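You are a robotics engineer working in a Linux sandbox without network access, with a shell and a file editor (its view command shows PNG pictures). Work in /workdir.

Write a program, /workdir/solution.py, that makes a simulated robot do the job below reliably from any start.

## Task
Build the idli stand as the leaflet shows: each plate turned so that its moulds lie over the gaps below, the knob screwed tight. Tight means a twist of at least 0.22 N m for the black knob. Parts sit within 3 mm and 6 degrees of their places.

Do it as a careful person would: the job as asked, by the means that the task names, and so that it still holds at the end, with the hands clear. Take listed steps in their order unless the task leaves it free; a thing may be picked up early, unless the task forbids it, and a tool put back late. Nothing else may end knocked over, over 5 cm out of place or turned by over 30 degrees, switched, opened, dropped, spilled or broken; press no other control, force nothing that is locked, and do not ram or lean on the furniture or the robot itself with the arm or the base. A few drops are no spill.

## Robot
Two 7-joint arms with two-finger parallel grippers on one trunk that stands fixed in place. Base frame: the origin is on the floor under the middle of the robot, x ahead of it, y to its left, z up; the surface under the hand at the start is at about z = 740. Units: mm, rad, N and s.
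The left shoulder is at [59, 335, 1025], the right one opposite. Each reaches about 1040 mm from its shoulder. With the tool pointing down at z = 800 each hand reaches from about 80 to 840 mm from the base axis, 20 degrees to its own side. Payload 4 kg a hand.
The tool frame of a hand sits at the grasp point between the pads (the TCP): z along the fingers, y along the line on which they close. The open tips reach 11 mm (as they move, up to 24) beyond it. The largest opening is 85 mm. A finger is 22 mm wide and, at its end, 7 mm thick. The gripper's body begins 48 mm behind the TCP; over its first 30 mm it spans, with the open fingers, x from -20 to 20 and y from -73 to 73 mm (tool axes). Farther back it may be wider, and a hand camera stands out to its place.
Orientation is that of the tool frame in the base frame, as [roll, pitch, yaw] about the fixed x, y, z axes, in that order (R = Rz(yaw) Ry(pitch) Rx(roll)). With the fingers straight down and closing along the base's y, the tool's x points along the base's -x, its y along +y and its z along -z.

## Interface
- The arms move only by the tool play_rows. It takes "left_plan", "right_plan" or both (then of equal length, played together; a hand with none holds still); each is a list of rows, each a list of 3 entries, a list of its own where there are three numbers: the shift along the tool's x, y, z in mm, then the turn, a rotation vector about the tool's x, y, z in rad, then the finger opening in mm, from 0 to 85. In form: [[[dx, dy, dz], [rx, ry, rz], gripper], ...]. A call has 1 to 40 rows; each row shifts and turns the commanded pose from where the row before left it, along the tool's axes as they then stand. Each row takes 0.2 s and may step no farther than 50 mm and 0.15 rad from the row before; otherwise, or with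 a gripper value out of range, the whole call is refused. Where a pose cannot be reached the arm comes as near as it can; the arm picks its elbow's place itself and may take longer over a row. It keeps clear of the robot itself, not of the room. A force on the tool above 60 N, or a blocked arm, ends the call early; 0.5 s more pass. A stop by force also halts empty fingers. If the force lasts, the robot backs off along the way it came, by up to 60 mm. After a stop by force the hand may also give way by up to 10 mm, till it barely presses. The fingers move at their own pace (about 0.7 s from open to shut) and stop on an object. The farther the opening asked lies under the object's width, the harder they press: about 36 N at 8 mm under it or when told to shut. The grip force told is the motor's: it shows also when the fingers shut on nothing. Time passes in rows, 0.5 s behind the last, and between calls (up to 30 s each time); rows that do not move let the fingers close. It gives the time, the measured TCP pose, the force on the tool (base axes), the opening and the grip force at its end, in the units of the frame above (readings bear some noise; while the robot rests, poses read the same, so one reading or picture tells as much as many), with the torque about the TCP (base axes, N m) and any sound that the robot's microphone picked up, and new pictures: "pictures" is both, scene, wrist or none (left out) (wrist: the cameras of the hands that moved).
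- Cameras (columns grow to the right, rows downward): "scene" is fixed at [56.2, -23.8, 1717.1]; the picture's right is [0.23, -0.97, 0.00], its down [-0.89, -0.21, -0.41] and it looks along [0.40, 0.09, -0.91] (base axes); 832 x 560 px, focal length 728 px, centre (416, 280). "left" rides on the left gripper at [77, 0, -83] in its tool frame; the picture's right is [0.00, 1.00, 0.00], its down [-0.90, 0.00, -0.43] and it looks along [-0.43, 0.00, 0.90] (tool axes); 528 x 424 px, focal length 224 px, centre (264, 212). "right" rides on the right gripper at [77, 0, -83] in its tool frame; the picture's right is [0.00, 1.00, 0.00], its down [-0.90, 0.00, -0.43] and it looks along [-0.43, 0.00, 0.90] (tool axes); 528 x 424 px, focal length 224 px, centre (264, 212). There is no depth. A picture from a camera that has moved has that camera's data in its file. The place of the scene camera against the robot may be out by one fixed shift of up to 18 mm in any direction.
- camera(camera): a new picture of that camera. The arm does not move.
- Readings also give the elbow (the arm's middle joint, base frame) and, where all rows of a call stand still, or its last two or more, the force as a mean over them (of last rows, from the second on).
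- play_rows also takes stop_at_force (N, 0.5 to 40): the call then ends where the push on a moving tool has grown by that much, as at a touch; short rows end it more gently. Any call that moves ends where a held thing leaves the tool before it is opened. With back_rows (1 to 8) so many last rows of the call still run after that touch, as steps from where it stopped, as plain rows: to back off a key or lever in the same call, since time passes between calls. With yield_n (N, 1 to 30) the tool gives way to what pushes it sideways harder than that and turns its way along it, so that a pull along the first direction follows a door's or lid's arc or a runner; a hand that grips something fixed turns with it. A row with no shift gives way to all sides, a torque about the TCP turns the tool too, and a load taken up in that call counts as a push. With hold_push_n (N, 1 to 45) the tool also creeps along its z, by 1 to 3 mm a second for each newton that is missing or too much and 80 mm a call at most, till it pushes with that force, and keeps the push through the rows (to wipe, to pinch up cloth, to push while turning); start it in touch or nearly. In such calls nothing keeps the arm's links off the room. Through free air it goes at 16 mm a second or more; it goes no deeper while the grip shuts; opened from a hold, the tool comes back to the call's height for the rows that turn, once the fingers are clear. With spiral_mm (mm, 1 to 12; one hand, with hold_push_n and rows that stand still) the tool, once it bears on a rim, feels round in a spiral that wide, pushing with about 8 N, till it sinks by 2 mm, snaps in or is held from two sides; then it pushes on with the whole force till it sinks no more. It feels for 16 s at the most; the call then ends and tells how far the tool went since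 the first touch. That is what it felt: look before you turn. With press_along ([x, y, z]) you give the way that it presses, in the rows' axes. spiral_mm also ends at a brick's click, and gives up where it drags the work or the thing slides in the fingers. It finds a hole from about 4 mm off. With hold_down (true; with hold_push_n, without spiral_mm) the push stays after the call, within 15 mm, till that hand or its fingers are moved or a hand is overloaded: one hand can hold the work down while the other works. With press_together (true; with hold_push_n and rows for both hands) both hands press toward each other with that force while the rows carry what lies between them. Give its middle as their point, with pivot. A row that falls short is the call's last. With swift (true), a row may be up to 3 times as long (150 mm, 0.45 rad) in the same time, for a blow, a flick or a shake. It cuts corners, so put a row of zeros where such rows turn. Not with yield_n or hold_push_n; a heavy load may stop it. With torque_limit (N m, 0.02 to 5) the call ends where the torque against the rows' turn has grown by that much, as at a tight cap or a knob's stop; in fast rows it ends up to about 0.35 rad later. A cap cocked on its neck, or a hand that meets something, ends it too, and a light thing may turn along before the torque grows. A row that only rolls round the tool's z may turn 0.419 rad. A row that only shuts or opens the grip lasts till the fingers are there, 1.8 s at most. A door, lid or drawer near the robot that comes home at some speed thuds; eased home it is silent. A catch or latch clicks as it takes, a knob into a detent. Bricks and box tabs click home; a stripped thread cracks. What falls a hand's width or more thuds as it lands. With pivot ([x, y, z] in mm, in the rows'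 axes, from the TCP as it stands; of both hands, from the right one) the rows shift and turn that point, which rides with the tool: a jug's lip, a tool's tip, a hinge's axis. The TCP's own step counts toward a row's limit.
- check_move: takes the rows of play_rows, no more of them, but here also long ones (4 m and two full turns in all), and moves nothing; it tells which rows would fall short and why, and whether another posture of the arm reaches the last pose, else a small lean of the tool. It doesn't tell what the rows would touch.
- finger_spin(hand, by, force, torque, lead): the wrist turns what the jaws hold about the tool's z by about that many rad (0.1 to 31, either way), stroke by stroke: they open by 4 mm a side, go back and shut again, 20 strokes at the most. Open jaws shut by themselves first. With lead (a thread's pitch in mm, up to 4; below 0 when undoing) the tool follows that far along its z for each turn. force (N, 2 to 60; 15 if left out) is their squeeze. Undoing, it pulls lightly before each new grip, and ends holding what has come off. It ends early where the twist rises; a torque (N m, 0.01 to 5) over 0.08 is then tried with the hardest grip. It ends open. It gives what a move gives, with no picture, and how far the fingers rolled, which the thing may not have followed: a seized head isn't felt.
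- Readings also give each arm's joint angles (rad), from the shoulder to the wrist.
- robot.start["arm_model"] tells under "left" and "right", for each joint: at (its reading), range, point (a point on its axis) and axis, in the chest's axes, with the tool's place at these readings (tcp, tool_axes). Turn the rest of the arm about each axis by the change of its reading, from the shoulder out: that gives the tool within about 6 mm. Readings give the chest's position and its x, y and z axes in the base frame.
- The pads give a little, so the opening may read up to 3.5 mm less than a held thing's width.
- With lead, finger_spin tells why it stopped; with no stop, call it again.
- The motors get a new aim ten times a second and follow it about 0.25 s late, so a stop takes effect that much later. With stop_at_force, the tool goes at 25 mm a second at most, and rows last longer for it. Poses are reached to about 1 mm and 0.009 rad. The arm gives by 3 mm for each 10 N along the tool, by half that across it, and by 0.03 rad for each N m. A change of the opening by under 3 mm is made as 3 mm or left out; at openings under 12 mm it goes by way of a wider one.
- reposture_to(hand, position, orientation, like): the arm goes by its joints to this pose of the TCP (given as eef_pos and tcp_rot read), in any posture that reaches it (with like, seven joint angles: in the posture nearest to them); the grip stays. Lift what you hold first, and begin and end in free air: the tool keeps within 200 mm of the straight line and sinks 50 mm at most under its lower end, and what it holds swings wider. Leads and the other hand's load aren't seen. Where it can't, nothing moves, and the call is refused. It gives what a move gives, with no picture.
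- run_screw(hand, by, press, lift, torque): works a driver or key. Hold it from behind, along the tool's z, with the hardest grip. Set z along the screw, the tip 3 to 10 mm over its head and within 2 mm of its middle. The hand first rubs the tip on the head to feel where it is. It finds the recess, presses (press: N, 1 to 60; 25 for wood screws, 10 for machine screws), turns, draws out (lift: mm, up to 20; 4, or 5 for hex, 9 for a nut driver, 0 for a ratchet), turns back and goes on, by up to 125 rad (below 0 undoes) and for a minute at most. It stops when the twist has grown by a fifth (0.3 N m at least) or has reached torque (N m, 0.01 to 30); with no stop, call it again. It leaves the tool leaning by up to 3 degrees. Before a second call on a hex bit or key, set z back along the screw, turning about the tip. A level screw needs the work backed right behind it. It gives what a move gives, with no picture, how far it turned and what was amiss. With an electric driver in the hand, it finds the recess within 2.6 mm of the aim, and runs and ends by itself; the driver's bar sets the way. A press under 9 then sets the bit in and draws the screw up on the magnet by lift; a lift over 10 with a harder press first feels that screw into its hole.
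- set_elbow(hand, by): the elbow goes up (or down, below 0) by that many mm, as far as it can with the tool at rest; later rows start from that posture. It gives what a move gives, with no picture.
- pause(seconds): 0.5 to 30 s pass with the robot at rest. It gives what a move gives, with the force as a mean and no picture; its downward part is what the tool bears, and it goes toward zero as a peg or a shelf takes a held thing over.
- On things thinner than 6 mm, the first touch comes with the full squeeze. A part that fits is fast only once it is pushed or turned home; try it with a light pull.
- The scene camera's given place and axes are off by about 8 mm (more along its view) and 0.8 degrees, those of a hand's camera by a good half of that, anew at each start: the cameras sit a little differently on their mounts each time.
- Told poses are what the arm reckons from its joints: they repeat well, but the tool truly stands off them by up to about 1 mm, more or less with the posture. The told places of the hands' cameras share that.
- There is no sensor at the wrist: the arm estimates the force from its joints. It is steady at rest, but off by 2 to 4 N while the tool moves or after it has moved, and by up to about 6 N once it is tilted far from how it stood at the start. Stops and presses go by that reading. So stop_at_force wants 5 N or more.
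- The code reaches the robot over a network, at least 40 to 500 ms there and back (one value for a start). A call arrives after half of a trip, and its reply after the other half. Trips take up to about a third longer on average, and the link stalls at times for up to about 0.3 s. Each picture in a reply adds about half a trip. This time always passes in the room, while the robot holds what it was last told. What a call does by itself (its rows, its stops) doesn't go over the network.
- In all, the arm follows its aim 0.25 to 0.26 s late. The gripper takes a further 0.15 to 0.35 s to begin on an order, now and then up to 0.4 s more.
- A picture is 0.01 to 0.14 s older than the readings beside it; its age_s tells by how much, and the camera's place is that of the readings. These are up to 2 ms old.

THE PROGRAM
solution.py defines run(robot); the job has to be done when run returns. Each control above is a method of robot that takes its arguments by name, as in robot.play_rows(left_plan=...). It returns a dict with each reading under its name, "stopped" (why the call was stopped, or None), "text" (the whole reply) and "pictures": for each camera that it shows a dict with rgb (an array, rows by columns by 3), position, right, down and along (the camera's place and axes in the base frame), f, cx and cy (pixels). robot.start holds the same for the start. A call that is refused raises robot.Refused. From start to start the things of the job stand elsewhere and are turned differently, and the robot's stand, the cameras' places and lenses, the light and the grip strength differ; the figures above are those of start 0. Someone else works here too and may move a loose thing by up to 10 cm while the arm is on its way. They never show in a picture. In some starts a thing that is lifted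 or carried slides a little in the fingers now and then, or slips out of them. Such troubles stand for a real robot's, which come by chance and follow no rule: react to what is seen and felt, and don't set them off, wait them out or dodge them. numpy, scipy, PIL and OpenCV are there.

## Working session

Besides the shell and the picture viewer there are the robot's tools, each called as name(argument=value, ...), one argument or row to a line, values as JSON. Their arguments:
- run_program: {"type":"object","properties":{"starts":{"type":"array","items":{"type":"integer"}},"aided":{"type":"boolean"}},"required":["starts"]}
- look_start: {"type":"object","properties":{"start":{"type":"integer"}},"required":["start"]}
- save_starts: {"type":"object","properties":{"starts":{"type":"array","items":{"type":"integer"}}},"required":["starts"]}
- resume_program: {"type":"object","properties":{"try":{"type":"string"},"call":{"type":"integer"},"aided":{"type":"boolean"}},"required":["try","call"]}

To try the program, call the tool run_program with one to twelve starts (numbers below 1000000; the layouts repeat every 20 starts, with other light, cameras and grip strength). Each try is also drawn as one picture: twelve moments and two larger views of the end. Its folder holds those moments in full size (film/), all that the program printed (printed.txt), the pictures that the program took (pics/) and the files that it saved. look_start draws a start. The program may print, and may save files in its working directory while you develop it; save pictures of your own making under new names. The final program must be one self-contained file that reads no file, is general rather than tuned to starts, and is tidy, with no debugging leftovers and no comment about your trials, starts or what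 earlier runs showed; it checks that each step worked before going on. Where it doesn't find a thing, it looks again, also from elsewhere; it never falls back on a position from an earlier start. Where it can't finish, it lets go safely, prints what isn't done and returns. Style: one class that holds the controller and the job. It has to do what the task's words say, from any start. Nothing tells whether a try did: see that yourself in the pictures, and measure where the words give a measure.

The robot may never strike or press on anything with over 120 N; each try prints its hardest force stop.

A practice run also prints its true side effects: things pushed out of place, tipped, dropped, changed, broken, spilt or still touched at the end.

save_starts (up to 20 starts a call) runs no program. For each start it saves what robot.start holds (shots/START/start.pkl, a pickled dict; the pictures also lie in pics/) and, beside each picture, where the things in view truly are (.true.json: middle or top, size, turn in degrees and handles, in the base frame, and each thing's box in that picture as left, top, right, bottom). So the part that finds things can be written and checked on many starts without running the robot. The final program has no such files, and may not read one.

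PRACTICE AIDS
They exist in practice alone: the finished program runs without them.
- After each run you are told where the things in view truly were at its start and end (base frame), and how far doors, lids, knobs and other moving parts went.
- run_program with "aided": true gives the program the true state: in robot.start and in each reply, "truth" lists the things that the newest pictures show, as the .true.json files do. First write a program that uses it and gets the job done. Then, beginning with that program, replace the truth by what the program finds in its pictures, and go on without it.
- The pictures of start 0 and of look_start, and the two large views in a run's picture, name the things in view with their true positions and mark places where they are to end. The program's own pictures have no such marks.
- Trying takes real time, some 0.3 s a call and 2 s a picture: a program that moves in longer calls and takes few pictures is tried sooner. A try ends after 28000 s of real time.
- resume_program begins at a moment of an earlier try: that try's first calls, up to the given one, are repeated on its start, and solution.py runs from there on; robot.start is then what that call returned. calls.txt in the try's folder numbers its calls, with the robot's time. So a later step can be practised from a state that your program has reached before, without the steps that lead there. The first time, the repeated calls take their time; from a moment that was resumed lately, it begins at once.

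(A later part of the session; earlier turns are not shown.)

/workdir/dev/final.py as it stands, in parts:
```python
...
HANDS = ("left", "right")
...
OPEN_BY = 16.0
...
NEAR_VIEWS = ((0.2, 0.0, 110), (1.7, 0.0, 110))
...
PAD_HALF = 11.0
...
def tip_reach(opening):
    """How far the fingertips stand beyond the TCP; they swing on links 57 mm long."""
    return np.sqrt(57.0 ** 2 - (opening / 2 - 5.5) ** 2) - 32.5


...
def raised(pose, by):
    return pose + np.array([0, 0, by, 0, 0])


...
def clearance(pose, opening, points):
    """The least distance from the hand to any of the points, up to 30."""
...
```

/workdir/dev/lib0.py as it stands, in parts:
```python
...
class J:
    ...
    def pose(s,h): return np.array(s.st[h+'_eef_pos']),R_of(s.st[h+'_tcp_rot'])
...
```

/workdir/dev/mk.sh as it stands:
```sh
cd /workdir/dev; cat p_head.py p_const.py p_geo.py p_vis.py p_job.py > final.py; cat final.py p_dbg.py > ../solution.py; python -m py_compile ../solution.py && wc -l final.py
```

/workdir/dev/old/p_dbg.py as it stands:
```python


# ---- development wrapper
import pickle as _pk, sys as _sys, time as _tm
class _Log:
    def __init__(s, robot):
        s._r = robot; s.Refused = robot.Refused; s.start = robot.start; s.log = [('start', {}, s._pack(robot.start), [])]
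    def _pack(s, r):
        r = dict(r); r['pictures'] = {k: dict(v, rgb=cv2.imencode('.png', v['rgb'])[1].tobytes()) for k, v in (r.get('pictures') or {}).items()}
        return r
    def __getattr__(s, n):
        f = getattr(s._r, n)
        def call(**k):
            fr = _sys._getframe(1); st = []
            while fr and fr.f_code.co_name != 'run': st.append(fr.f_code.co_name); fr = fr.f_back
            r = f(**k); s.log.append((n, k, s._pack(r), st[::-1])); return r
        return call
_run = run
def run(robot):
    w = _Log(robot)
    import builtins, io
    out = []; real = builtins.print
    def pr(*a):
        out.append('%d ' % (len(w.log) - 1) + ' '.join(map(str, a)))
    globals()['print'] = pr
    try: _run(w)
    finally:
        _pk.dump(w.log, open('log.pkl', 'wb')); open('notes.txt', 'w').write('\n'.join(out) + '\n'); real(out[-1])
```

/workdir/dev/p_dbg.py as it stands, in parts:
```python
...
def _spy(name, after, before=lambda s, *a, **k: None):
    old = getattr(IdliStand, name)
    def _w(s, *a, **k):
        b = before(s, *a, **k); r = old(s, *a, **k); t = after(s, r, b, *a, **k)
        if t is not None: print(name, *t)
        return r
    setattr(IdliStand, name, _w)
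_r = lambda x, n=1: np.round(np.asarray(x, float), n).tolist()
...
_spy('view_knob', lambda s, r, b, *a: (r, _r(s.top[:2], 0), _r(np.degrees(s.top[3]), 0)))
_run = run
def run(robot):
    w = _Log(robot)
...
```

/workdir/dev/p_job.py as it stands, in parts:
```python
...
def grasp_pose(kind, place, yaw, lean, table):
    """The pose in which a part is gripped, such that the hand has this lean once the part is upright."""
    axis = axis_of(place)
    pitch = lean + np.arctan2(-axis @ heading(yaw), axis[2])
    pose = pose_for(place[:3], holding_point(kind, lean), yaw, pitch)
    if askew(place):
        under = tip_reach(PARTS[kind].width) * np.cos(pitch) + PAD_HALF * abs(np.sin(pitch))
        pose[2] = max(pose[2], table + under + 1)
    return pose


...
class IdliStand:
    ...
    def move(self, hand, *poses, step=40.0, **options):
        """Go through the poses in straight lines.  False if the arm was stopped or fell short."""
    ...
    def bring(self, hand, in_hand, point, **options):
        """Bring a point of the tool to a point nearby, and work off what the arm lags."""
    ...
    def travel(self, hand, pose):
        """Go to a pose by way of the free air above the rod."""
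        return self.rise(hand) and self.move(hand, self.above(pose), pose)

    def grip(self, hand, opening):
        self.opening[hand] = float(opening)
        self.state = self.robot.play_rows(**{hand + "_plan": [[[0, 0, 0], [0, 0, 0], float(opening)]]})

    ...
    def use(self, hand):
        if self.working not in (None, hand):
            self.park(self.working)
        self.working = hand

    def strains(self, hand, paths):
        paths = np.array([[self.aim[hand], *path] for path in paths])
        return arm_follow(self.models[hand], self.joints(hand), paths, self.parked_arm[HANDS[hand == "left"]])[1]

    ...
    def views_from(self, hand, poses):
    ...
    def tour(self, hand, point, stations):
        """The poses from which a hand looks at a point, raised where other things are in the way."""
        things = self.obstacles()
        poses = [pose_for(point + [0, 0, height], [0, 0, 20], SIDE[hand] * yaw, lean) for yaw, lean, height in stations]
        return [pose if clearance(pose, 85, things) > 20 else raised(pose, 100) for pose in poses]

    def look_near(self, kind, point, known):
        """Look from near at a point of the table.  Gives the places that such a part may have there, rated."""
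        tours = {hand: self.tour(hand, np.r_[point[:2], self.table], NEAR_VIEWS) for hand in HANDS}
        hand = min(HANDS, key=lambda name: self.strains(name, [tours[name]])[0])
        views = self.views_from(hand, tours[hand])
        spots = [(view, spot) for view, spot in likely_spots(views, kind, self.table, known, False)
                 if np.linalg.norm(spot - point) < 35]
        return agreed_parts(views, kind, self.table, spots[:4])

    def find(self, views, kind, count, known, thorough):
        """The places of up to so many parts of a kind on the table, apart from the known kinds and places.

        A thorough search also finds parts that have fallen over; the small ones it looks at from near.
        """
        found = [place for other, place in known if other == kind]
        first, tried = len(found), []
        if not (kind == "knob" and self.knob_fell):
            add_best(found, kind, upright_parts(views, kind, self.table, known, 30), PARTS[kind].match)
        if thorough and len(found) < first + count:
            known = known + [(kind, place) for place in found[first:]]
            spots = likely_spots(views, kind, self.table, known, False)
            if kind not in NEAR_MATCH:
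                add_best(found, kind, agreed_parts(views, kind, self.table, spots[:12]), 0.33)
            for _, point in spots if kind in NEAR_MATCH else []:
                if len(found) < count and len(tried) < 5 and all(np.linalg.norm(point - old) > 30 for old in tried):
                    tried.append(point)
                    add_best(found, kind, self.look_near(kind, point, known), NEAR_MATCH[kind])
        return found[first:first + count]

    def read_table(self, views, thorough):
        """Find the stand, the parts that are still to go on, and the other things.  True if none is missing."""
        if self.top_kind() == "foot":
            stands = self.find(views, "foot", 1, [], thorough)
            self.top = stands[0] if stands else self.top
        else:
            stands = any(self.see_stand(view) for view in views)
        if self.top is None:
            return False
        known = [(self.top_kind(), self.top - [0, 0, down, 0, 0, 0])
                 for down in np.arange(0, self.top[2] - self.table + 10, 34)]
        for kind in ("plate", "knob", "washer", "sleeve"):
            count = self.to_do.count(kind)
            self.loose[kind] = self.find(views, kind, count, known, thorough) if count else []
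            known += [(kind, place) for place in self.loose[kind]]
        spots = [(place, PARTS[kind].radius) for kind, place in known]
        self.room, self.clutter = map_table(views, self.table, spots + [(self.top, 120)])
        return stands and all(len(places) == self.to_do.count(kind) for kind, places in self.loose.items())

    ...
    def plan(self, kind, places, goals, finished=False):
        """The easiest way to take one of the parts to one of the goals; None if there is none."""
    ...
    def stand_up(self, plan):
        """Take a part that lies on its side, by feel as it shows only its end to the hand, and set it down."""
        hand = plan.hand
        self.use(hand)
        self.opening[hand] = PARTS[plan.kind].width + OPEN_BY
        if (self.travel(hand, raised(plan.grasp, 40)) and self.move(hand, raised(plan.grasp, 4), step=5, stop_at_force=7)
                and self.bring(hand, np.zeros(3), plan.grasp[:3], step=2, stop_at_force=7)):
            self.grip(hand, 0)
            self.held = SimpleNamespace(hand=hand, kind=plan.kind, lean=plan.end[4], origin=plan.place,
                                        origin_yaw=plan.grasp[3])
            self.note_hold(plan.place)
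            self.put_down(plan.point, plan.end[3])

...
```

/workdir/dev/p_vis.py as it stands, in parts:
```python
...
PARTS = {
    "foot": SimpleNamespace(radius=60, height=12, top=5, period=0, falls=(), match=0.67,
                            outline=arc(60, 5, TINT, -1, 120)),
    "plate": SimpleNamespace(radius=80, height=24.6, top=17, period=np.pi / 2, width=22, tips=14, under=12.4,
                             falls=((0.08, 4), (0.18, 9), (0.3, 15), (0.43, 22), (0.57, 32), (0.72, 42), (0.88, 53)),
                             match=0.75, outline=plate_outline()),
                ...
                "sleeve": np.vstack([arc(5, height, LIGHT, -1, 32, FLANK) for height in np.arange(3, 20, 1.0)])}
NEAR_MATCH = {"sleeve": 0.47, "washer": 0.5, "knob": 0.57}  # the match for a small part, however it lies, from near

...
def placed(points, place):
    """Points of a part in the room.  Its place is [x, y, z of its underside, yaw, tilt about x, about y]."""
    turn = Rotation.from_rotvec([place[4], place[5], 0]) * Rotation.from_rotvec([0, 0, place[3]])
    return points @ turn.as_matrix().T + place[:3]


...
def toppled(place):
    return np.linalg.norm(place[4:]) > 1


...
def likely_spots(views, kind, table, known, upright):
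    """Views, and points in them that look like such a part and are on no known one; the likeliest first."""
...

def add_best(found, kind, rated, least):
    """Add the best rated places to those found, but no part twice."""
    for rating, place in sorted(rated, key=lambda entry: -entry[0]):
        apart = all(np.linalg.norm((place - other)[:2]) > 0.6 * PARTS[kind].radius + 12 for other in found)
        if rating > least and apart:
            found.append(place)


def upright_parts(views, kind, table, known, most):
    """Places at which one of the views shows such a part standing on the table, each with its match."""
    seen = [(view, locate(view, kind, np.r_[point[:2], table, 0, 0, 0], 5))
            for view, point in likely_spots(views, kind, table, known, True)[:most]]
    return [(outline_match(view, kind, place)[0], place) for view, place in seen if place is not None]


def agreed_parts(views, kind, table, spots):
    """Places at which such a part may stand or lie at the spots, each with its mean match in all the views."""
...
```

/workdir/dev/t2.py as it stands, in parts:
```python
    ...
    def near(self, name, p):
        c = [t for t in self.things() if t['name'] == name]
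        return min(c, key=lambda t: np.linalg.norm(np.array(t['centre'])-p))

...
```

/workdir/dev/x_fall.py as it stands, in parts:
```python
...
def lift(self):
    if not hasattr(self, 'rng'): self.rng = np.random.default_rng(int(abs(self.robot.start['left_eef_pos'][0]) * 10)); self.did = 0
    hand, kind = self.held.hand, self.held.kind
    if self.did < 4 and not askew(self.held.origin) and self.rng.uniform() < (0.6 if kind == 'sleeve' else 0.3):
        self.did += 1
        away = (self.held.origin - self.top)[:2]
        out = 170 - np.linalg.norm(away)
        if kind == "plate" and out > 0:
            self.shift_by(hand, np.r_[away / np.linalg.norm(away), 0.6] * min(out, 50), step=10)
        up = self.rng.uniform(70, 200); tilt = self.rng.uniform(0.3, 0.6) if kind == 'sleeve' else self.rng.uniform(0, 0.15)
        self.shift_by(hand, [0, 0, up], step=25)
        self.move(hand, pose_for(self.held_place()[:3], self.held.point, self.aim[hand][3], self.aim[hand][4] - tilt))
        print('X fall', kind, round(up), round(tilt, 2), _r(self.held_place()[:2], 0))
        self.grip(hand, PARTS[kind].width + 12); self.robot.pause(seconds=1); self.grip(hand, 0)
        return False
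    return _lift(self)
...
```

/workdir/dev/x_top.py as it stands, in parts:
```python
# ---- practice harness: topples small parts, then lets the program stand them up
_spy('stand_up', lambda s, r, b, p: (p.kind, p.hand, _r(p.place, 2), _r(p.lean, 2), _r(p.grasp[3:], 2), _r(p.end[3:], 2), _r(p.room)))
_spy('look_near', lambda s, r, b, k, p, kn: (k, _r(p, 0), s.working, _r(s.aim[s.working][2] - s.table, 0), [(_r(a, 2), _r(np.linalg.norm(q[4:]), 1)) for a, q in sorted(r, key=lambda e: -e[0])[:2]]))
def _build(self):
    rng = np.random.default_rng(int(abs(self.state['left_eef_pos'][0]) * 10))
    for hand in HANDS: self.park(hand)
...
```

```bash
cd /workdir/dev; python - <<'E'
def sub(f,a,b):
    s=open(f).read(); assert s.count(a)==1,(f,a,s.count(a)); open(f,'w').write(s.replace(a,b))
sub('p_job.py','''        under = tip_reach(PARTS[kind].width) * np.cos(pitch) + PAD_HALF * abs(np.sin(pitch))
        pose[2] = max(pose[2], table + under + 1)
''','''        lowest = table + 1 + tip_reach(PARTS[kind].width) * np.cos(pitch) + PAD_HALF * abs(np.sin(pitch))
        pose[2] = lowest if toppled(place) else max(pose[2], lowest)
''')
sub('p_vis.py','''    for rating, place in sorted(rated, key=lambda entry: -entry[0]):
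        apart = all(np.linalg.norm((place - other)[:2]) > 0.6 * PARTS[kind].radius + 12 for other in found)
        if rating > least and apart:
            found.append(place)
''','''    middle, apart = [0, 0, PARTS[kind].height / 2], 0.6 * PARTS[kind].radius + 12
    for rating, place in sorted(rated, key=lambda entry: -entry[0]):
        gaps = [np.linalg.norm((placed(middle, place) - placed(middle, other))[:2]) for other in found]
        if rating > least and min(gaps, default=np.inf) > apart:
            found.append(place)
''')
sub('p_vis.py','"knob": 0.57}','"knob": 0.59}')
s=open('p_job.py').read()
a=s.index('    def look_near('); b=s.index('    def read_table(')
s=s[:a]+'''    def look_near(self, kind, point, known):
        """Look from near at a point of the table.  Gives the places that such a part may have there, rated."""
        tours = {hand: self.tour(hand, np.r_[point[:2], self.table], NEAR_VIEWS) for hand in HANDS}
        strain, hand = min((self.strains(hand, [tour])[0], hand) for hand, tour in tours.items())
        if strain > 1 or min(clearance(pose, 85, self.clutter) for pose in tours[hand]) < 20:
            return []
        views = self.views_from(hand, tours[hand])
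        spots = [(view, spot) for view, spot in likely_spots(views, kind, self.table, known, False)
                 if np.linalg.norm(spot - point) < 35]
        return agreed_parts(views, kind, self.table, spots[:4])

    def find(self, views, kind, count, known, thorough):
        """The places of up to so many parts of a kind on the table, apart from the known kinds and places.

        A thorough search also finds parts that have fallen over; the small ones it looks at from near.
        """
        found = [place for other, place in known if other == kind]
        first = len(found)
        if not (kind == "knob" and self.knob_fell):
            add_best(found, kind, upright_parts(views, kind, self.table, known, 30), PARTS[kind].match)
        if thorough and len(found) < first + count:
            known = known + [(kind, place) for place in found[first:]]
            spots = likely_spots(views, kind, self.table, known, False)
            if kind in NEAR_MATCH:
                for point in sorted(distinct_points(spots)[:6], key=lambda point: np.linalg.norm(point - self.top[:3])):
                    if len(found) < count:
                        add_best(found, kind, self.look_near(kind, point, known), NEAR_MATCH[kind])
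            else:
                add_best(found, kind, agreed_parts(views, kind, self.table, spots[:12]), 0.33)
        return found[first:first + count]

'''+s[b:]
open('p_job.py','w').write(s)
sub('p_vis.py','''def add_best(''','''def distinct_points(spots):
    """The spots' points, without those that only repeat a likelier one."""
    points = []
    for _, point in spots:
        if all(np.linalg.norm(point - other) > 30 for other in points):
            points.append(point)
    return points


def add_best(''')
s=open('p_dbg.py').read()
s=s.replace("_run = run\n","""_spy('stand_up', lambda s, r, b, p: (p.kind, p.hand, _r(p.place, 2), _r(p.lean, 2), _r(p.grasp[3:], 2), _r(p.end[3:], 2), _r(p.room)))
_spy('look_near', lambda s, r, b, k, p, kn: (k, _r(p, 0), s.working, [(_r(a, 2), _r(np.linalg.norm(q[4:]), 1)) for a, q in sorted(r, key=lambda e: -e[0])[:2]]))
_run = run
""")
open('p_dbg.py','w').write(s)
s=open('x_top.py').read()
open('x_top.py','w').write('\n'.join(l for l in s.split('\n') if not l.startswith('_spy')))
E
sh mk.sh; awk 'length>120' final.py; cat x_fall.py | sed -i 's/XXXX//' x_fall.py; python - <<'E'
s=open('/workdir/dev/x_fall.py').read()
s=s.replace("self.did < 4","self.did < 3").replace("(0.6 if kind == 'sleeve' else 0.3)","(0.9 if kind == 'knob' else 0.3)")
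s=s.replace("up = self.rng.uniform(70, 200); tilt = self.rng.uniform(0.3, 0.6) if kind == 'sleeve' else self.rng.uniform(0, 0.15)","up = self.rng.uniform(70, 200) if kind in ('plate', 'washer') else self.rng.uniform(30, 70); tilt = self.rng.uniform(0.5, 0.8) if kind in ('sleeve', 'knob') else self.rng.uniform(0, 0.15)")
s=s.replace("if self.did < 3 and","if (self.did < 2 or (kind == 'knob' and self.did < 3 and len(self.to_do) == 1)) and")
open('/workdir/dev/x_fall.py','w').write(s)
E
cat x_fall.py; cat final.py p_dbg.py x_fall.py > ../solution.py
```

```text
1276 final.py
        if (self.travel(hand, raised(plan.grasp, 40)) and self.move(hand, raised(plan.grasp, 4), step=5, stop_at_force=7)

# ---- practice harness: lets parts fall during their first lift
_lift = IdliStand.lift
def lift(self):
    if not hasattr(self, 'rng'): self.rng = np.random.default_rng(int(abs(self.robot.start['left_eef_pos'][0]) * 10)); self.did = 0
    hand, kind = self.held.hand, self.held.kind
    if (self.did < 2 or (kind == 'knob' and self.did < 3 and len(self.to_do) == 1)) and not askew(self.held.origin) and self.rng.uniform() < (0.9 if kind == 'knob' else 0.3):
        self.did += 1
        away = (self.held.origin - self.top)[:2]
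        out = 170 - np.linalg.norm(away)
        if kind == "plate" and out > 0:
            self.shift_by(hand, np.r_[away / np.linalg.norm(away), 0.6] * min(out, 50), step=10)
        up = self.rng.uniform(70, 200) if kind in ('plate', 'washer') else self.rng.uniform(30, 70); tilt = self.rng.uniform(0.5, 0.8) if kind in ('sleeve', 'knob') else self.rng.uniform(0, 0.15)
        self.shift_by(hand, [0, 0, up], step=25)
        self.move(hand, pose_for(self.held_place()[:3], self.held.point, self.aim[hand][3], self.aim[hand][4] - tilt))
        print('X fall', kind, round(up), round(tilt, 2), _r(self.held_place()[:2], 0))
        self.grip(hand, PARTS[kind].width + 12); self.robot.pause(seconds=1); self.grip(hand, 0)
        return False
    return _lift(self)
IdliStand.lift = lift
```

```bash
cd /workdir/dev; python - <<'E'
def sub(f,a,b):
    s=open(f).read(); assert s.count(a)==1,(f,a,s.count(a)); open(f,'w').write(s.replace(a,b))
sub('p_job.py','''        hand = plan.hand
        self.use(hand)
        self.opening[hand] = PARTS[plan.kind].width + OPEN_BY
        if (self.travel(hand, raised(plan.grasp, 40)) and self.move(hand, raised(plan.grasp, 4), step=5, stop_at_force=7)
                and self.bring(hand, np.zeros(3), plan.grasp[:3], step=2, stop_at_force=7)):
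            self.grip(hand, 0)
            self.held = SimpleNamespace(hand=hand, kind=plan.kind, lean=plan.end[4], origin=plan.place,
                                        origin_yaw=plan.grasp[3])
''','''        hand, pose = plan.hand, plan.grasp
        self.use(hand)
        self.opening[hand] = PARTS[plan.kind].width + OPEN_BY
        if (self.travel(hand, raised(pose, 40)) and self.move(hand, raised(pose, 4), step=5, stop_at_force=7)
                and self.bring(hand, np.zeros(3), pose[:3], step=2, stop_at_force=7)):
            self.grip(hand, 0)
            self.held = SimpleNamespace(hand=hand, kind=plan.kind, lean=plan.end[4], origin=plan.place,
                                        origin_yaw=pose[3])
''')
E
sh mk.sh; cat final.py p_dbg.py x_fall.py > ../solution.py
```

```text
1276 final.py
```

run_program(
  starts=[47,48,51,54,55,56,58,59],
  aided=true,
)

```text
start 47: the program ran to its end; ended at 1692 s after 1078 calls; force stops 0; side effects: none; picture: runs/030_start47/film.png
truly, at the start (base frame, mm): idli stand foot middle [455.0, 15.0, 823.0], turned 86.0 degrees; spacer sleeve middle [586.0, 70.0, 751.0], turned 68.0 degrees; idli plate middle [360.0, 259.0, 752.0], turned 97.0 degrees; spacer sleeve middle [353.0, -3.0, 751.0], turned -156.0 degrees; idli plate middle [353.0, -219.0, 752.0], turned 161.0 degrees; spacer sleeve middle [223.0, -81.0, 751.0], turned 95.0 degrees; idli plate middle [555.0, 205.0, 752.0], turned 2.0 degrees; spacer sleeve middle [325.0, 107.0, 751.0], turned -30.0 degrees; idli plate middle [530.0, -205.0, 752.0], turned 128.0 degrees; red washer middle [610.0, -46.0, 742.0], turned 103.0 degrees; black knob middle [292.0, -24.0, 755.0], turned -58.0 degrees; chilli chutney middle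 [480.0, -431.0, 757.0], turned -65.0 degrees; leaflet middle [778.0, -69.0, 873.0], turned -96.0 degrees; samosa middle [400.0, -430.0, 757.0], turned 21.0 degrees; spice tin lid middle [465.0, 490.0, 756.0], turned 90.0 degrees; steel tray middle [395.0, -470.0, 745.0], turned 90.0 degrees
truly, at the end (base frame, mm): idli stand foot middle [466.0, 26.0, 823.0], turned -160.0 degrees; idli plate middle [467.0, 26.0, 774.0], turned 124.0 degrees; idli plate middle [466.0, 26.0, 876.0], turned -93.0 degrees; idli plate middle [466.0, 26.0, 842.0], turned 124.0 degrees; idli plate middle [466.0, 26.0, 808.0], turned -101.0 degrees; red washer middle [466.0, 26.0, 891.0], turned -106.0 degrees; black knob middle [466.0, 26.0, 909.0], turned 1.0 degrees; samosa middle [391.0, -510.0, 757.0], turned -166.0 degrees; fennel cup middle [290.0, 490.0, 761.0], turned 170.0 degrees; samosa middle [305.0, -510.0, 757.0], turned -180.0 degrees; samosa middle [400.0, -430.0, 757.0], turned 21.0 degrees; samosa middle [315.0, -431.0, 757.0], turned 7.0 degrees; steel tray middle [395.0, -470.0, 745.0], turned 90.0 degrees; mint chutney middle [480.0, -509.0, 757.0], turned -90.0 degrees; turmeric cup middle [298.0, 582.0, 761.0], turned 130.0 degrees; chilli chutney middle [480.0, -431.0, 757.0], turned -65.0 degrees
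1076 The idli stand is built and its knob is tight, at about 0.45 N m.

start 48: the program ran to its end; ended at 900 s after 543 calls; force stops 0; side effects: none; picture: runs/030_start48/film.png
truly, at the start (base frame, mm): idli stand foot middle [583.0, 14.0, 823.0], turned 87.0 degrees; spacer sleeve middle [397.0, -60.0, 751.0], turned 85.0 degrees; idli plate middle [438.0, 208.0, 752.0], turned 106.0 degrees; spacer sleeve middle [399.0, -20.0, 751.0], turned 60.0 degrees; idli plate middle [407.0, -256.0, 752.0], turned 6.0 degrees; spacer sleeve middle [439.0, -104.0, 751.0], turned -112.0 degrees; idli plate middle [646.0, 223.0, 752.0], turned 83.0 degrees; spacer sleeve middle [684.0, 21.0, 751.0], turned 3.0 degrees; idli plate middle [634.0, -259.0, 752.0], turned -22.0 degrees; red washer middle [612.0, -84.0, 742.0], turned -179.0 degrees; black knob middle [466.0, -45.0, 755.0], turned 156.0 degrees; samosa middle [500.0, -430.0, 757.0], turned 21.0 degrees; samosa middle [416.0, -430.0, 757.0], turned 7.0 degrees; chilli chutney middle [580.0, -431.0, 757.0], turned -65.0 degrees; steel tray middle [495.0, -470.0, 745.0], turned 90.0 degrees; samosa middle [491.0, -510.0, 757.0], turned -166.0 degrees
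truly, at the end (base frame, mm): idli stand foot middle [594.0, 20.0, 823.0], turned 87.0 degrees; idli plate middle [594.0, 20.0, 808.0], turned 78.0 degrees; idli plate middle [594.0, 20.0, 842.0], turned 34.0 degrees; idli plate middle [594.0, 20.0, 877.0], turned 82.0 degrees; idli plate middle [595.0, 20.0, 774.0], turned 32.0 degrees; red washer middle [594.0, 20.0, 892.0], turned 137.0 degrees; black knob middle [489.0, -36.0, 754.0], turned 124.0 degrees; samosa middle [406.0, -510.0, 757.0], turned -180.0 degrees; samosa middle [416.0, -430.0, 757.0], turned 7.0 degrees; samosa middle [491.0, -510.0, 757.0], turned -166.0 degrees; samosa middle [500.0, -430.0, 757.0], turned 21.0 degrees; steel tray middle [495.0, -470.0, 745.0], turned 90.0 degrees; spice tin lid middle [565.0, 490.0, 756.0], turned 90.0 degrees; mint chutney middle [580.0, -509.0, 757.0], turned -90.0 degrees; chilli chutney middle [580.0, -431.0, 757.0], turned -65.0 degrees
543 Not finished: no hand can get at the knob.  Still to do: knob, tighten the knob.

start 51: the program ran to its end; ended at 1294 s after 871 calls; force stops 0; side effects: none; picture: runs/030_start51/film.png
truly, at the start (base frame, mm): idli stand foot middle [660.0, -6.0, 823.0], turned 176.0 degrees; spacer sleeve middle [318.0, -61.0, 751.0], turned -175.0 degrees; idli plate middle [412.0, 273.0, 752.0], turned -166.0 degrees; spacer sleeve middle [409.0, -87.0, 751.0], turned -162.0 degrees; idli plate middle [448.0, -240.0, 752.0], turned 150.0 degrees; spacer sleeve middle [400.0, -39.0, 751.0], turned -158.0 degrees; idli plate middle [645.0, 185.0, 752.0], turned 116.0 degrees; spacer sleeve middle [466.0, 128.0, 751.0], turned 84.0 degrees; idli plate middle [656.0, -226.0, 752.0],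 turned 130.0 degrees; red washer middle [493.0, 75.0, 742.0], turned 38.0 degrees; black knob middle [508.0, -11.0, 755.0], turned -110.0 degrees; samosa middle [415.0, -431.0, 757.0], turned 7.0 degrees; samosa middle [500.0, -430.0, 757.0], turned 21.0 degrees; chilli chutney middle [580.0, -431.0, 757.0], turned -65.0 degrees; steel tray middle [495.0, -470.0, 745.0], turned 90.0 degrees
truly, at the end (base frame, mm): idli stand foot middle [667.0, -7.0, 823.0], turned 162.0 degrees; idli plate middle [667.0, -6.0, 876.0], turned 136.0 degrees; idli plate middle [666.0, -6.0, 808.0], turned -137.0 degrees; idli plate middle [667.0, -7.0, 774.0], turned 87.0 degrees; idli plate middle [667.0, -6.0, 842.0], turned 179.0 degrees; red washer middle [667.0, -6.0, 891.0], turned 26.0 degrees; black knob middle [667.0, -7.0, 909.0], turned 45.0 degrees; samosa middle [405.0, -510.0, 757.0], turned -180.0 degrees; samosa middle [415.0, -431.0, 757.0], turned 7.0 degrees; samosa middle [491.0, -510.0, 757.0], turned -166.0 degrees; samosa middle [500.0, -430.0, 757.0], turned 21.0 degrees; steel tray middle [495.0, -470.0, 745.0], turned 90.0 degrees; spice tin lid middle [565.0, 490.0, 756.0], turned 90.0 degrees; mint chutney middle [580.0, -509.0, 757.0], turned -90.0 degrees; chilli chutney middle [580.0, -431.0, 757.0], turned -65.0 degrees
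869 The idli stand is built and its knob is tight, at about 0.48 N m.

start 54: the program ran to its end; ended at 1372 s after 902 calls; force stops 0; side effects: none; picture: runs/030_start54/film.png
truly, at the start (base frame, mm): idli stand foot middle [503.0, 100.0, 823.0], turned 79.0 degrees; spacer sleeve middle [635.0, 175.0, 751.0], turned 149.0 degrees; idli plate middle [346.0, 324.0, 752.0], turned -179.0 degrees; spacer sleeve middle [298.0, 152.0, 751.0], turned 57.0 degrees; idli plate middle [393.0, -143.0, 752.0], turned 157.0 degrees; spacer sleeve middle [366.0, 184.0, 751.0], turned -113.0 degrees; idli plate middle [537.0, 287.0, 752.0], turned -179.0 degrees; spacer sleeve middle [497.0, -3.0, 751.0], turned -139.0 degrees; idli plate middle [586.0, -178.0, 752.0], turned 126.0 degrees; red washer middle [307.0, -2.0, 742.0], turned -123.0 degrees; black knob middle [660.0, 59.0, 755.0], turned -47.0 degrees; spice tin lid middle [515.0, 540.0, 756.0], turned 90.0 degrees; fennel cup middle [340.0, 540.0, 761.0], turned 170.0 degrees; samosa middle [450.0, -380.0, 757.0], turned 21.0 degrees; chilli chutney middle [530.0, -381.0, 757.0], turned -65.0 degrees; samosa middle [365.0, -381.0, 757.0], turned 7.0 degrees
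truly, at the end (base frame, mm): idli stand foot middle [504.0, 98.0, 823.0], turned 73.0 degrees; idli plate middle [504.0, 98.0, 876.0], turned 131.0 degrees; idli plate middle [504.0, 98.0, 808.0], turned -140.0 degrees; idli plate middle [504.0, 98.0, 774.0], turned 174.0 degrees; idli plate middle [504.0, 98.0, 842.0], turned 86.0 degrees; red washer middle [504.0, 98.0, 891.0], turned -135.0 degrees; black knob middle [504.0, 98.0, 909.0], turned 65.0 degrees; samosa middle [355.0, -460.0, 757.0], turned -180.0 degrees; fennel cup middle [340.0, 540.0, 761.0], turned 170.0 degrees; samosa middle [441.0, -460.0, 757.0], turned -166.0 degrees; samosa middle [365.0, -381.0, 757.0], turned 7.0 degrees; samosa middle [450.0, -380.0, 757.0], turned 21.0 degrees; steel tray middle [445.0, -420.0, 745.0], turned 90.0 degrees; turmeric cup middle [348.0, 632.0, 761.0], turned 130.0 degrees; mint chutney middle [530.0, -459.0, 757.0], turned -90.0 degrees; spice tin lid middle [515.0, 540.0, 756.0], turned 90.0 degrees
900 The idli stand is built and its knob is tight, at about 0.48 N m.

start 55: the program ran to its end; ended at 974 s after 563 calls; force stops 0; side effects: none; picture: runs/030_start55/film.png
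truly, at the start (base frame, mm): idli stand foot middle [548.0, -26.0, 823.0], turned 87.0 degrees; spacer sleeve middle [389.0, -91.0, 751.0], turned -134.0 degrees; idli plate middle [392.0, 225.0, 752.0], turned -88.0 degrees; spacer sleeve middle [340.0, 106.0, 751.0], turned 30.0 degrees; idli plate middle [406.0, -266.0, 752.0], turned 157.0 degrees; spacer sleeve middle [443.0, -40.0, 751.0], turned -141.0 degrees; idli plate middle [593.0, 188.0, 752.0], turned 102.0 degrees; spacer sleeve middle [349.0, -70.0, 751.0], turned 77.0 degrees; idli plate middle [591.0, -252.0, 752.0], turned 130.0 degrees; red washer middle [351.0, -11.0, 742.0], turned 142.0 degrees; black knob middle [662.0, -81.0, 755.0], turned 158.0 degrees; chilli chutney middle [530.0, -481.0, 757.0], turned -65.0 degrees; samosa middle [450.0, -480.0, 757.0], turned 21.0 degrees; samosa middle [366.0, -480.0, 757.0], turned 7.0 degrees; fennel cup middle [340.0, 440.0, 761.0], turned 170.0 degrees; steel tray middle [445.0, -520.0, 745.0], turned 90.0 degrees
truly, at the end (base frame, mm): idli stand foot middle [549.0, -24.0, 823.0], turned 87.0 degrees; idli plate middle [549.0, -23.0, 774.0], turned -123.0 degrees; idli plate middle [548.0, -24.0, 877.0], turned -165.0 degrees; idli plate middle [548.0, -24.0, 808.0], turned 103.0 degrees; idli plate middle [548.0, -23.0, 842.0], turned 149.0 degrees; black knob middle [679.0, -66.0, 757.0], turned 130.0 degrees; fennel cup middle [340.0, 440.0, 761.0], turned 170.0 degrees; samosa middle [366.0, -480.0, 757.0], turned 7.0 degrees; turmeric cup middle [348.0, 532.0, 761.0], turned 130.0 degrees; samosa middle [356.0, -560.0, 757.0], turned -180.0 degrees; samosa middle [450.0, -480.0, 757.0], turned 21.0 degrees; samosa middle [441.0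, -560.0, 757.0], turned -166.0 degrees; steel tray middle [445.0, -520.0, 745.0], turned 90.0 degrees; mustard cup middle [340.0, 624.0, 761.0], turned 90.0 degrees; chilli chutney middle [530.0, -481.0, 757.0], turned -65.0 degrees; spice tin lid middle [515.0, 440.0, 756.0], turned 90.0 degrees
563 Not finished: no hand can get at the knob.  Still to do: knob, tighten the knob.

start 56: the program ran to its end; ended at 1050 s after 650 calls; force stops 0; side effects: none; picture: runs/030_start56/film.png
truly, at the start (base frame, mm): idli stand foot middle [507.0, 68.0, 823.0], turned 93.0 degrees; spacer sleeve middle [288.0, 215.0, 751.0], turned 93.0 degrees; idli plate middle [404.0, 248.0, 752.0], turned 91.0 degrees; spacer sleeve middle [619.0, 75.0, 751.0], turned -101.0 degrees; idli plate middle [404.0, -137.0, 752.0], turned 141.0 degrees; spacer sleeve middle [297.0, 62.0, 751.0], turned -93.0 degrees; idli plate middle [640.0, 261.0, 752.0], turned -179.0 degrees; spacer sleeve middle [392.0, 44.0, 751.0], turned 132.0 degrees; idli plate middle [598.0, -184.0, 752.0], turned 136.0 degrees; red washer middle [342.0, 90.0, 742.0], turned 127.0 degrees; black knob middle [289.0, 171.0, 755.0], turned -177.0 degrees; chilli chutney middle [530.0, -381.0, 757.0], turned -65.0 degrees; samosa middle [450.0, -380.0, 757.0], turned 21.0 degrees; spice tin lid middle [515.0, 540.0, 756.0], turned 90.0 degrees; leaflet middle [845.0, 94.0, 873.0], turned -89.0 degrees; fennel cup middle [340.0, 540.0, 761.0], turned 170.0 degrees
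truly, at the end (base frame, mm): idli stand foot middle [506.0, 69.0, 823.0], turned 89.0 degrees; spacer sleeve middle [506.0, 69.0, 866.0], turned 76.0 degrees; idli plate middle [505.0, 68.0, 808.0], turned 133.0 degrees; idli plate middle [506.0, 69.0, 842.0], turned 178.0 degrees; idli plate middle [506.0, 70.0, 876.0], turned 134.0 degrees; red washer middle [505.0, 69.0, 891.0], turned 117.0 degrees; black knob middle [506.0, 69.0, 909.0], turned 134.0 degrees; samosa middle [355.0, -460.0, 757.0], turned -180.0 degrees; fennel cup middle [340.0, 540.0, 761.0], turned 170.0 degrees; samosa middle [441.0, -460.0, 757.0], turned -166.0 degrees; samosa middle [365.0, -381.0, 757.0], turned 7.0 degrees; samosa middle [450.0, -380.0, 757.0], turned 21.0 degrees; steel tray middle [445.0, -420.0, 745.0], turned 90.0 degrees; turmeric cup middle [348.0, 632.0, 761.0], turned 130.0 degrees; mint chutney middle [530.0, -459.0, 757.0], turned -90.0 degrees; spice tin lid middle [515.0, 540.0, 756.0], turned 90.0 degrees
648 The idli stand is built and its knob is tight, at about 0.45 N m.

start 58: the program ran to its end; ended at 1323 s after 868 calls; force stops 0; side effects: none; picture: runs/030_start58/film.png
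truly, at the start (base frame, mm): idli stand foot middle [621.0, -70.0, 823.0], turned -94.0 degrees; spacer sleeve middle [598.0, 60.0, 751.0], turned 33.0 degrees; idli plate middle [428.0, 263.0, 752.0], turned 108.0 degrees; spacer sleeve middle [524.0, 86.0, 751.0], turned 21.0 degrees; idli plate middle [427.0, -211.0, 752.0], turned -178.0 degrees; spacer sleeve middle [344.0, -51.0, 751.0], turned 121.0 degrees; idli plate middle [656.0, 274.0, 752.0], turned 99.0 degrees; spacer sleeve middle [712.0, 49.0, 751.0], turned -15.0 degrees; idli plate middle [610.0, -238.0, 752.0], turned -1.0 degrees; red washer middle [609.0, 111.0, 742.0], turned 20.0 degrees; black knob middle [406.0, -37.0, 755.0], turned -124.0 degrees; samosa middle [500.0, -380.0, 757.0], turned 21.0 degrees; chilli chutney middle [580.0, -381.0, 757.0], turned -65.0 degrees; samosa middle [416.0, -380.0, 757.0], turned 7.0 degrees; steel tray middle [495.0, -420.0, 745.0], turned 90.0 degrees; samosa middle [491.0, -460.0, 757.0], turned -166.0 degrees
truly, at the end (base frame, mm): idli stand foot middle [619.0, -65.0, 823.0], turned -95.0 degrees; idli plate middle [620.0, -65.0, 842.0], turned 33.0 degrees; idli plate middle [619.0, -65.0, 808.0], turned -103.0 degrees; idli plate middle [620.0, -65.0, 876.0], turned 78.0 degrees; idli plate middle [619.0, -65.0, 774.0], turned 32.0 degrees; red washer middle [619.0, -65.0, 891.0], turned 0.0 degrees; black knob middle [619.0, -65.0, 909.0], turned -121.0 degrees; fennel cup middle [390.0, 540.0, 761.0], turned 170.0 degrees; samosa middle [406.0, -460.0, 757.0], turned -180.0 degrees; samosa middle [416.0, -380.0, 757.0], turned 7.0 degrees; samosa middle [491.0, -460.0, 757.0], turned -166.0 degrees; samosa middle [500.0, -380.0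, 757.0], turned 21.0 degrees; steel tray middle [495.0, -420.0, 745.0], turned 90.0 degrees; mint chutney middle [580.0, -459.0, 757.0], turned -90.0 degrees; spice tin lid middle [565.0, 540.0, 756.0], turned 90.0 degrees; chilli chutney middle [580.0, -381.0, 757.0], turned -65.0 degrees
866 The idli stand is built and its knob is tight, at about 0.49 N m.

start 59: the program ran to its end; ended at 1404 s after 809 calls; force stops 0; side effects: none; picture: runs/030_start59/film.png
truly, at the start (base frame, mm): idli stand foot middle [455.0, 0.0, 823.0], turned 90.0 degrees; spacer sleeve middle [585.0, -4.0, 751.0], turned -62.0 degrees; idli plate middle [329.0, 270.0, 752.0], turned -172.0 degrees; spacer sleeve middle [353.0, -50.0, 751.0], turned 172.0 degrees; idli plate middle [334.0, -198.0, 752.0], turned 158.0 degrees; spacer sleeve middle [322.0, 103.0, 751.0], turned 13.0 degrees; idli plate middle [522.0, 212.0, 752.0], turned 91.0 degrees; spacer sleeve middle [574.0, 98.0, 751.0], turned -27.0 degrees; idli plate middle [550.0, -200.0, 752.0], turned 176.0 degrees; red washer middle [265.0, -48.0, 742.0], turned -109.0 degrees; black knob middle [354.0, 31.0, 755.0], turned 87.0 degrees; spice tin lid middle [465.0, 490.0, 756.0], turned 90.0 degrees; fennel cup middle [290.0, 490.0, 761.0], turned 170.0 degrees; leaflet middle [789.0, -52.0, 873.0], turned -99.0 degrees
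truly, at the end (base frame, mm): idli stand foot middle [452.0, -3.0, 823.0], turned 90.0 degrees; idli plate middle [451.0, -3.0, 877.0], turned 84.0 degrees; idli plate middle [452.0, -3.0, 808.0], turned -100.0 degrees; idli plate middle [452.0, -4.0, 842.0], turned 126.0 degrees; idli plate middle [453.0, -4.0, 774.0], turned -146.0 degrees; red washer middle [452.0, -3.0, 892.0], turned -109.0 degrees; black knob middle [271.0, -23.0, 757.0], turned 25.0 degrees; samosa middle [391.0, -510.0, 757.0], turned -166.0 degrees; samosa middle [305.0, -510.0, 757.0], turned -180.0 degrees; samosa middle [400.0, -430.0, 757.0], turned 21.0 degrees; samosa middle [315.0, -431.0, 757.0], turned 7.0 degrees; steel tray middle [395.0, -470.0, 745.0], turned 90.0 degrees; mint chutney middle [480.0, -509.0, 757.0], turned -90.0 degrees; chilli chutney middle [480.0, -431.0, 757.0], turned -65.0 degrees; spice tin lid middle [465.0, 490.0, 756.0], turned 90.0 degrees
809 Not finished: no hand can get at the knob.  Still to do: knob, tighten the knob.
```

```bash
cd /workdir/dev; ls; cat mk.sh; wc -l p_*.py final.py
```

```text
M0.pkl
a.py
a.txt
b.py
b.txt
c1.py
c2.py
c3.py
c4.py
c5.py
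c6.py
d1.py
d2.py
e0.npy
f1.py
f2.py
final.py
g1.py
g2.py
g3.py
h1.py
h2.py
h3.py
h4.py
hold_012_start10.pkl
hold_012_start11.pkl
hold_012_start13.pkl
hold_012_start14.pkl
hold_012_start15.pkl
hold_012_start16.pkl
hold_012_start17.pkl
hold_012_start6.pkl
hold_012_start8.pkl
hold_012_start9.pkl
k1.py
k2.py
k3.py
k4.py
k5.py
kin.py
kn.pkl
lg.py
lib0.py
loc_012_start10.pkl
loc_012_start11.pkl
loc_012_start13.pkl
loc_012_start14.pkl
loc_012_start15.pkl
loc_012_start16.pkl
loc_012_start17.pkl
loc_012_start6.pkl
loc_012_start8.pkl
loc_012_start9.pkl
ly.py
m.py
m0.npy
mk.sh
near.pkl
notes.py
o.png
o1.png
o2.png
old
p_const.py
p_dbg.py
p_geo.py
p_head.py
p_job.py
p_motion.py
p_vis.py
rp.py
s1.py
s2.py
s3.py
s3a.txt
s3b.txt
s4.py
s5.py
sc0.png
sc1.png
sc2.png
sc3.png
sc4.png
sim.py
sim2.py
sim3.py
sl.py
so.py
t1.py
t2.py
t3.py
tr.py
u.py
v.py
v1.py
v2.py
v3.py
v4.py
v5.py
v6.py
x_drop.py
x_fall.py
x_rod.py
x_top.py
x_tw.py
cd /workdir/dev; cat p_head.py p_const.py p_geo.py p_vis.py p_job.py > final.py; cat final.py p_dbg.py > ../solution.py; python -m py_compile ../solution.py && wc -l final.py
    26 p_const.py
    48 p_dbg.py
   112 p_geo.py
    17 p_head.py
   766 p_job.py
    80 p_motion.py
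   355 p_vis.py
  1276 final.py
  2680 total
```

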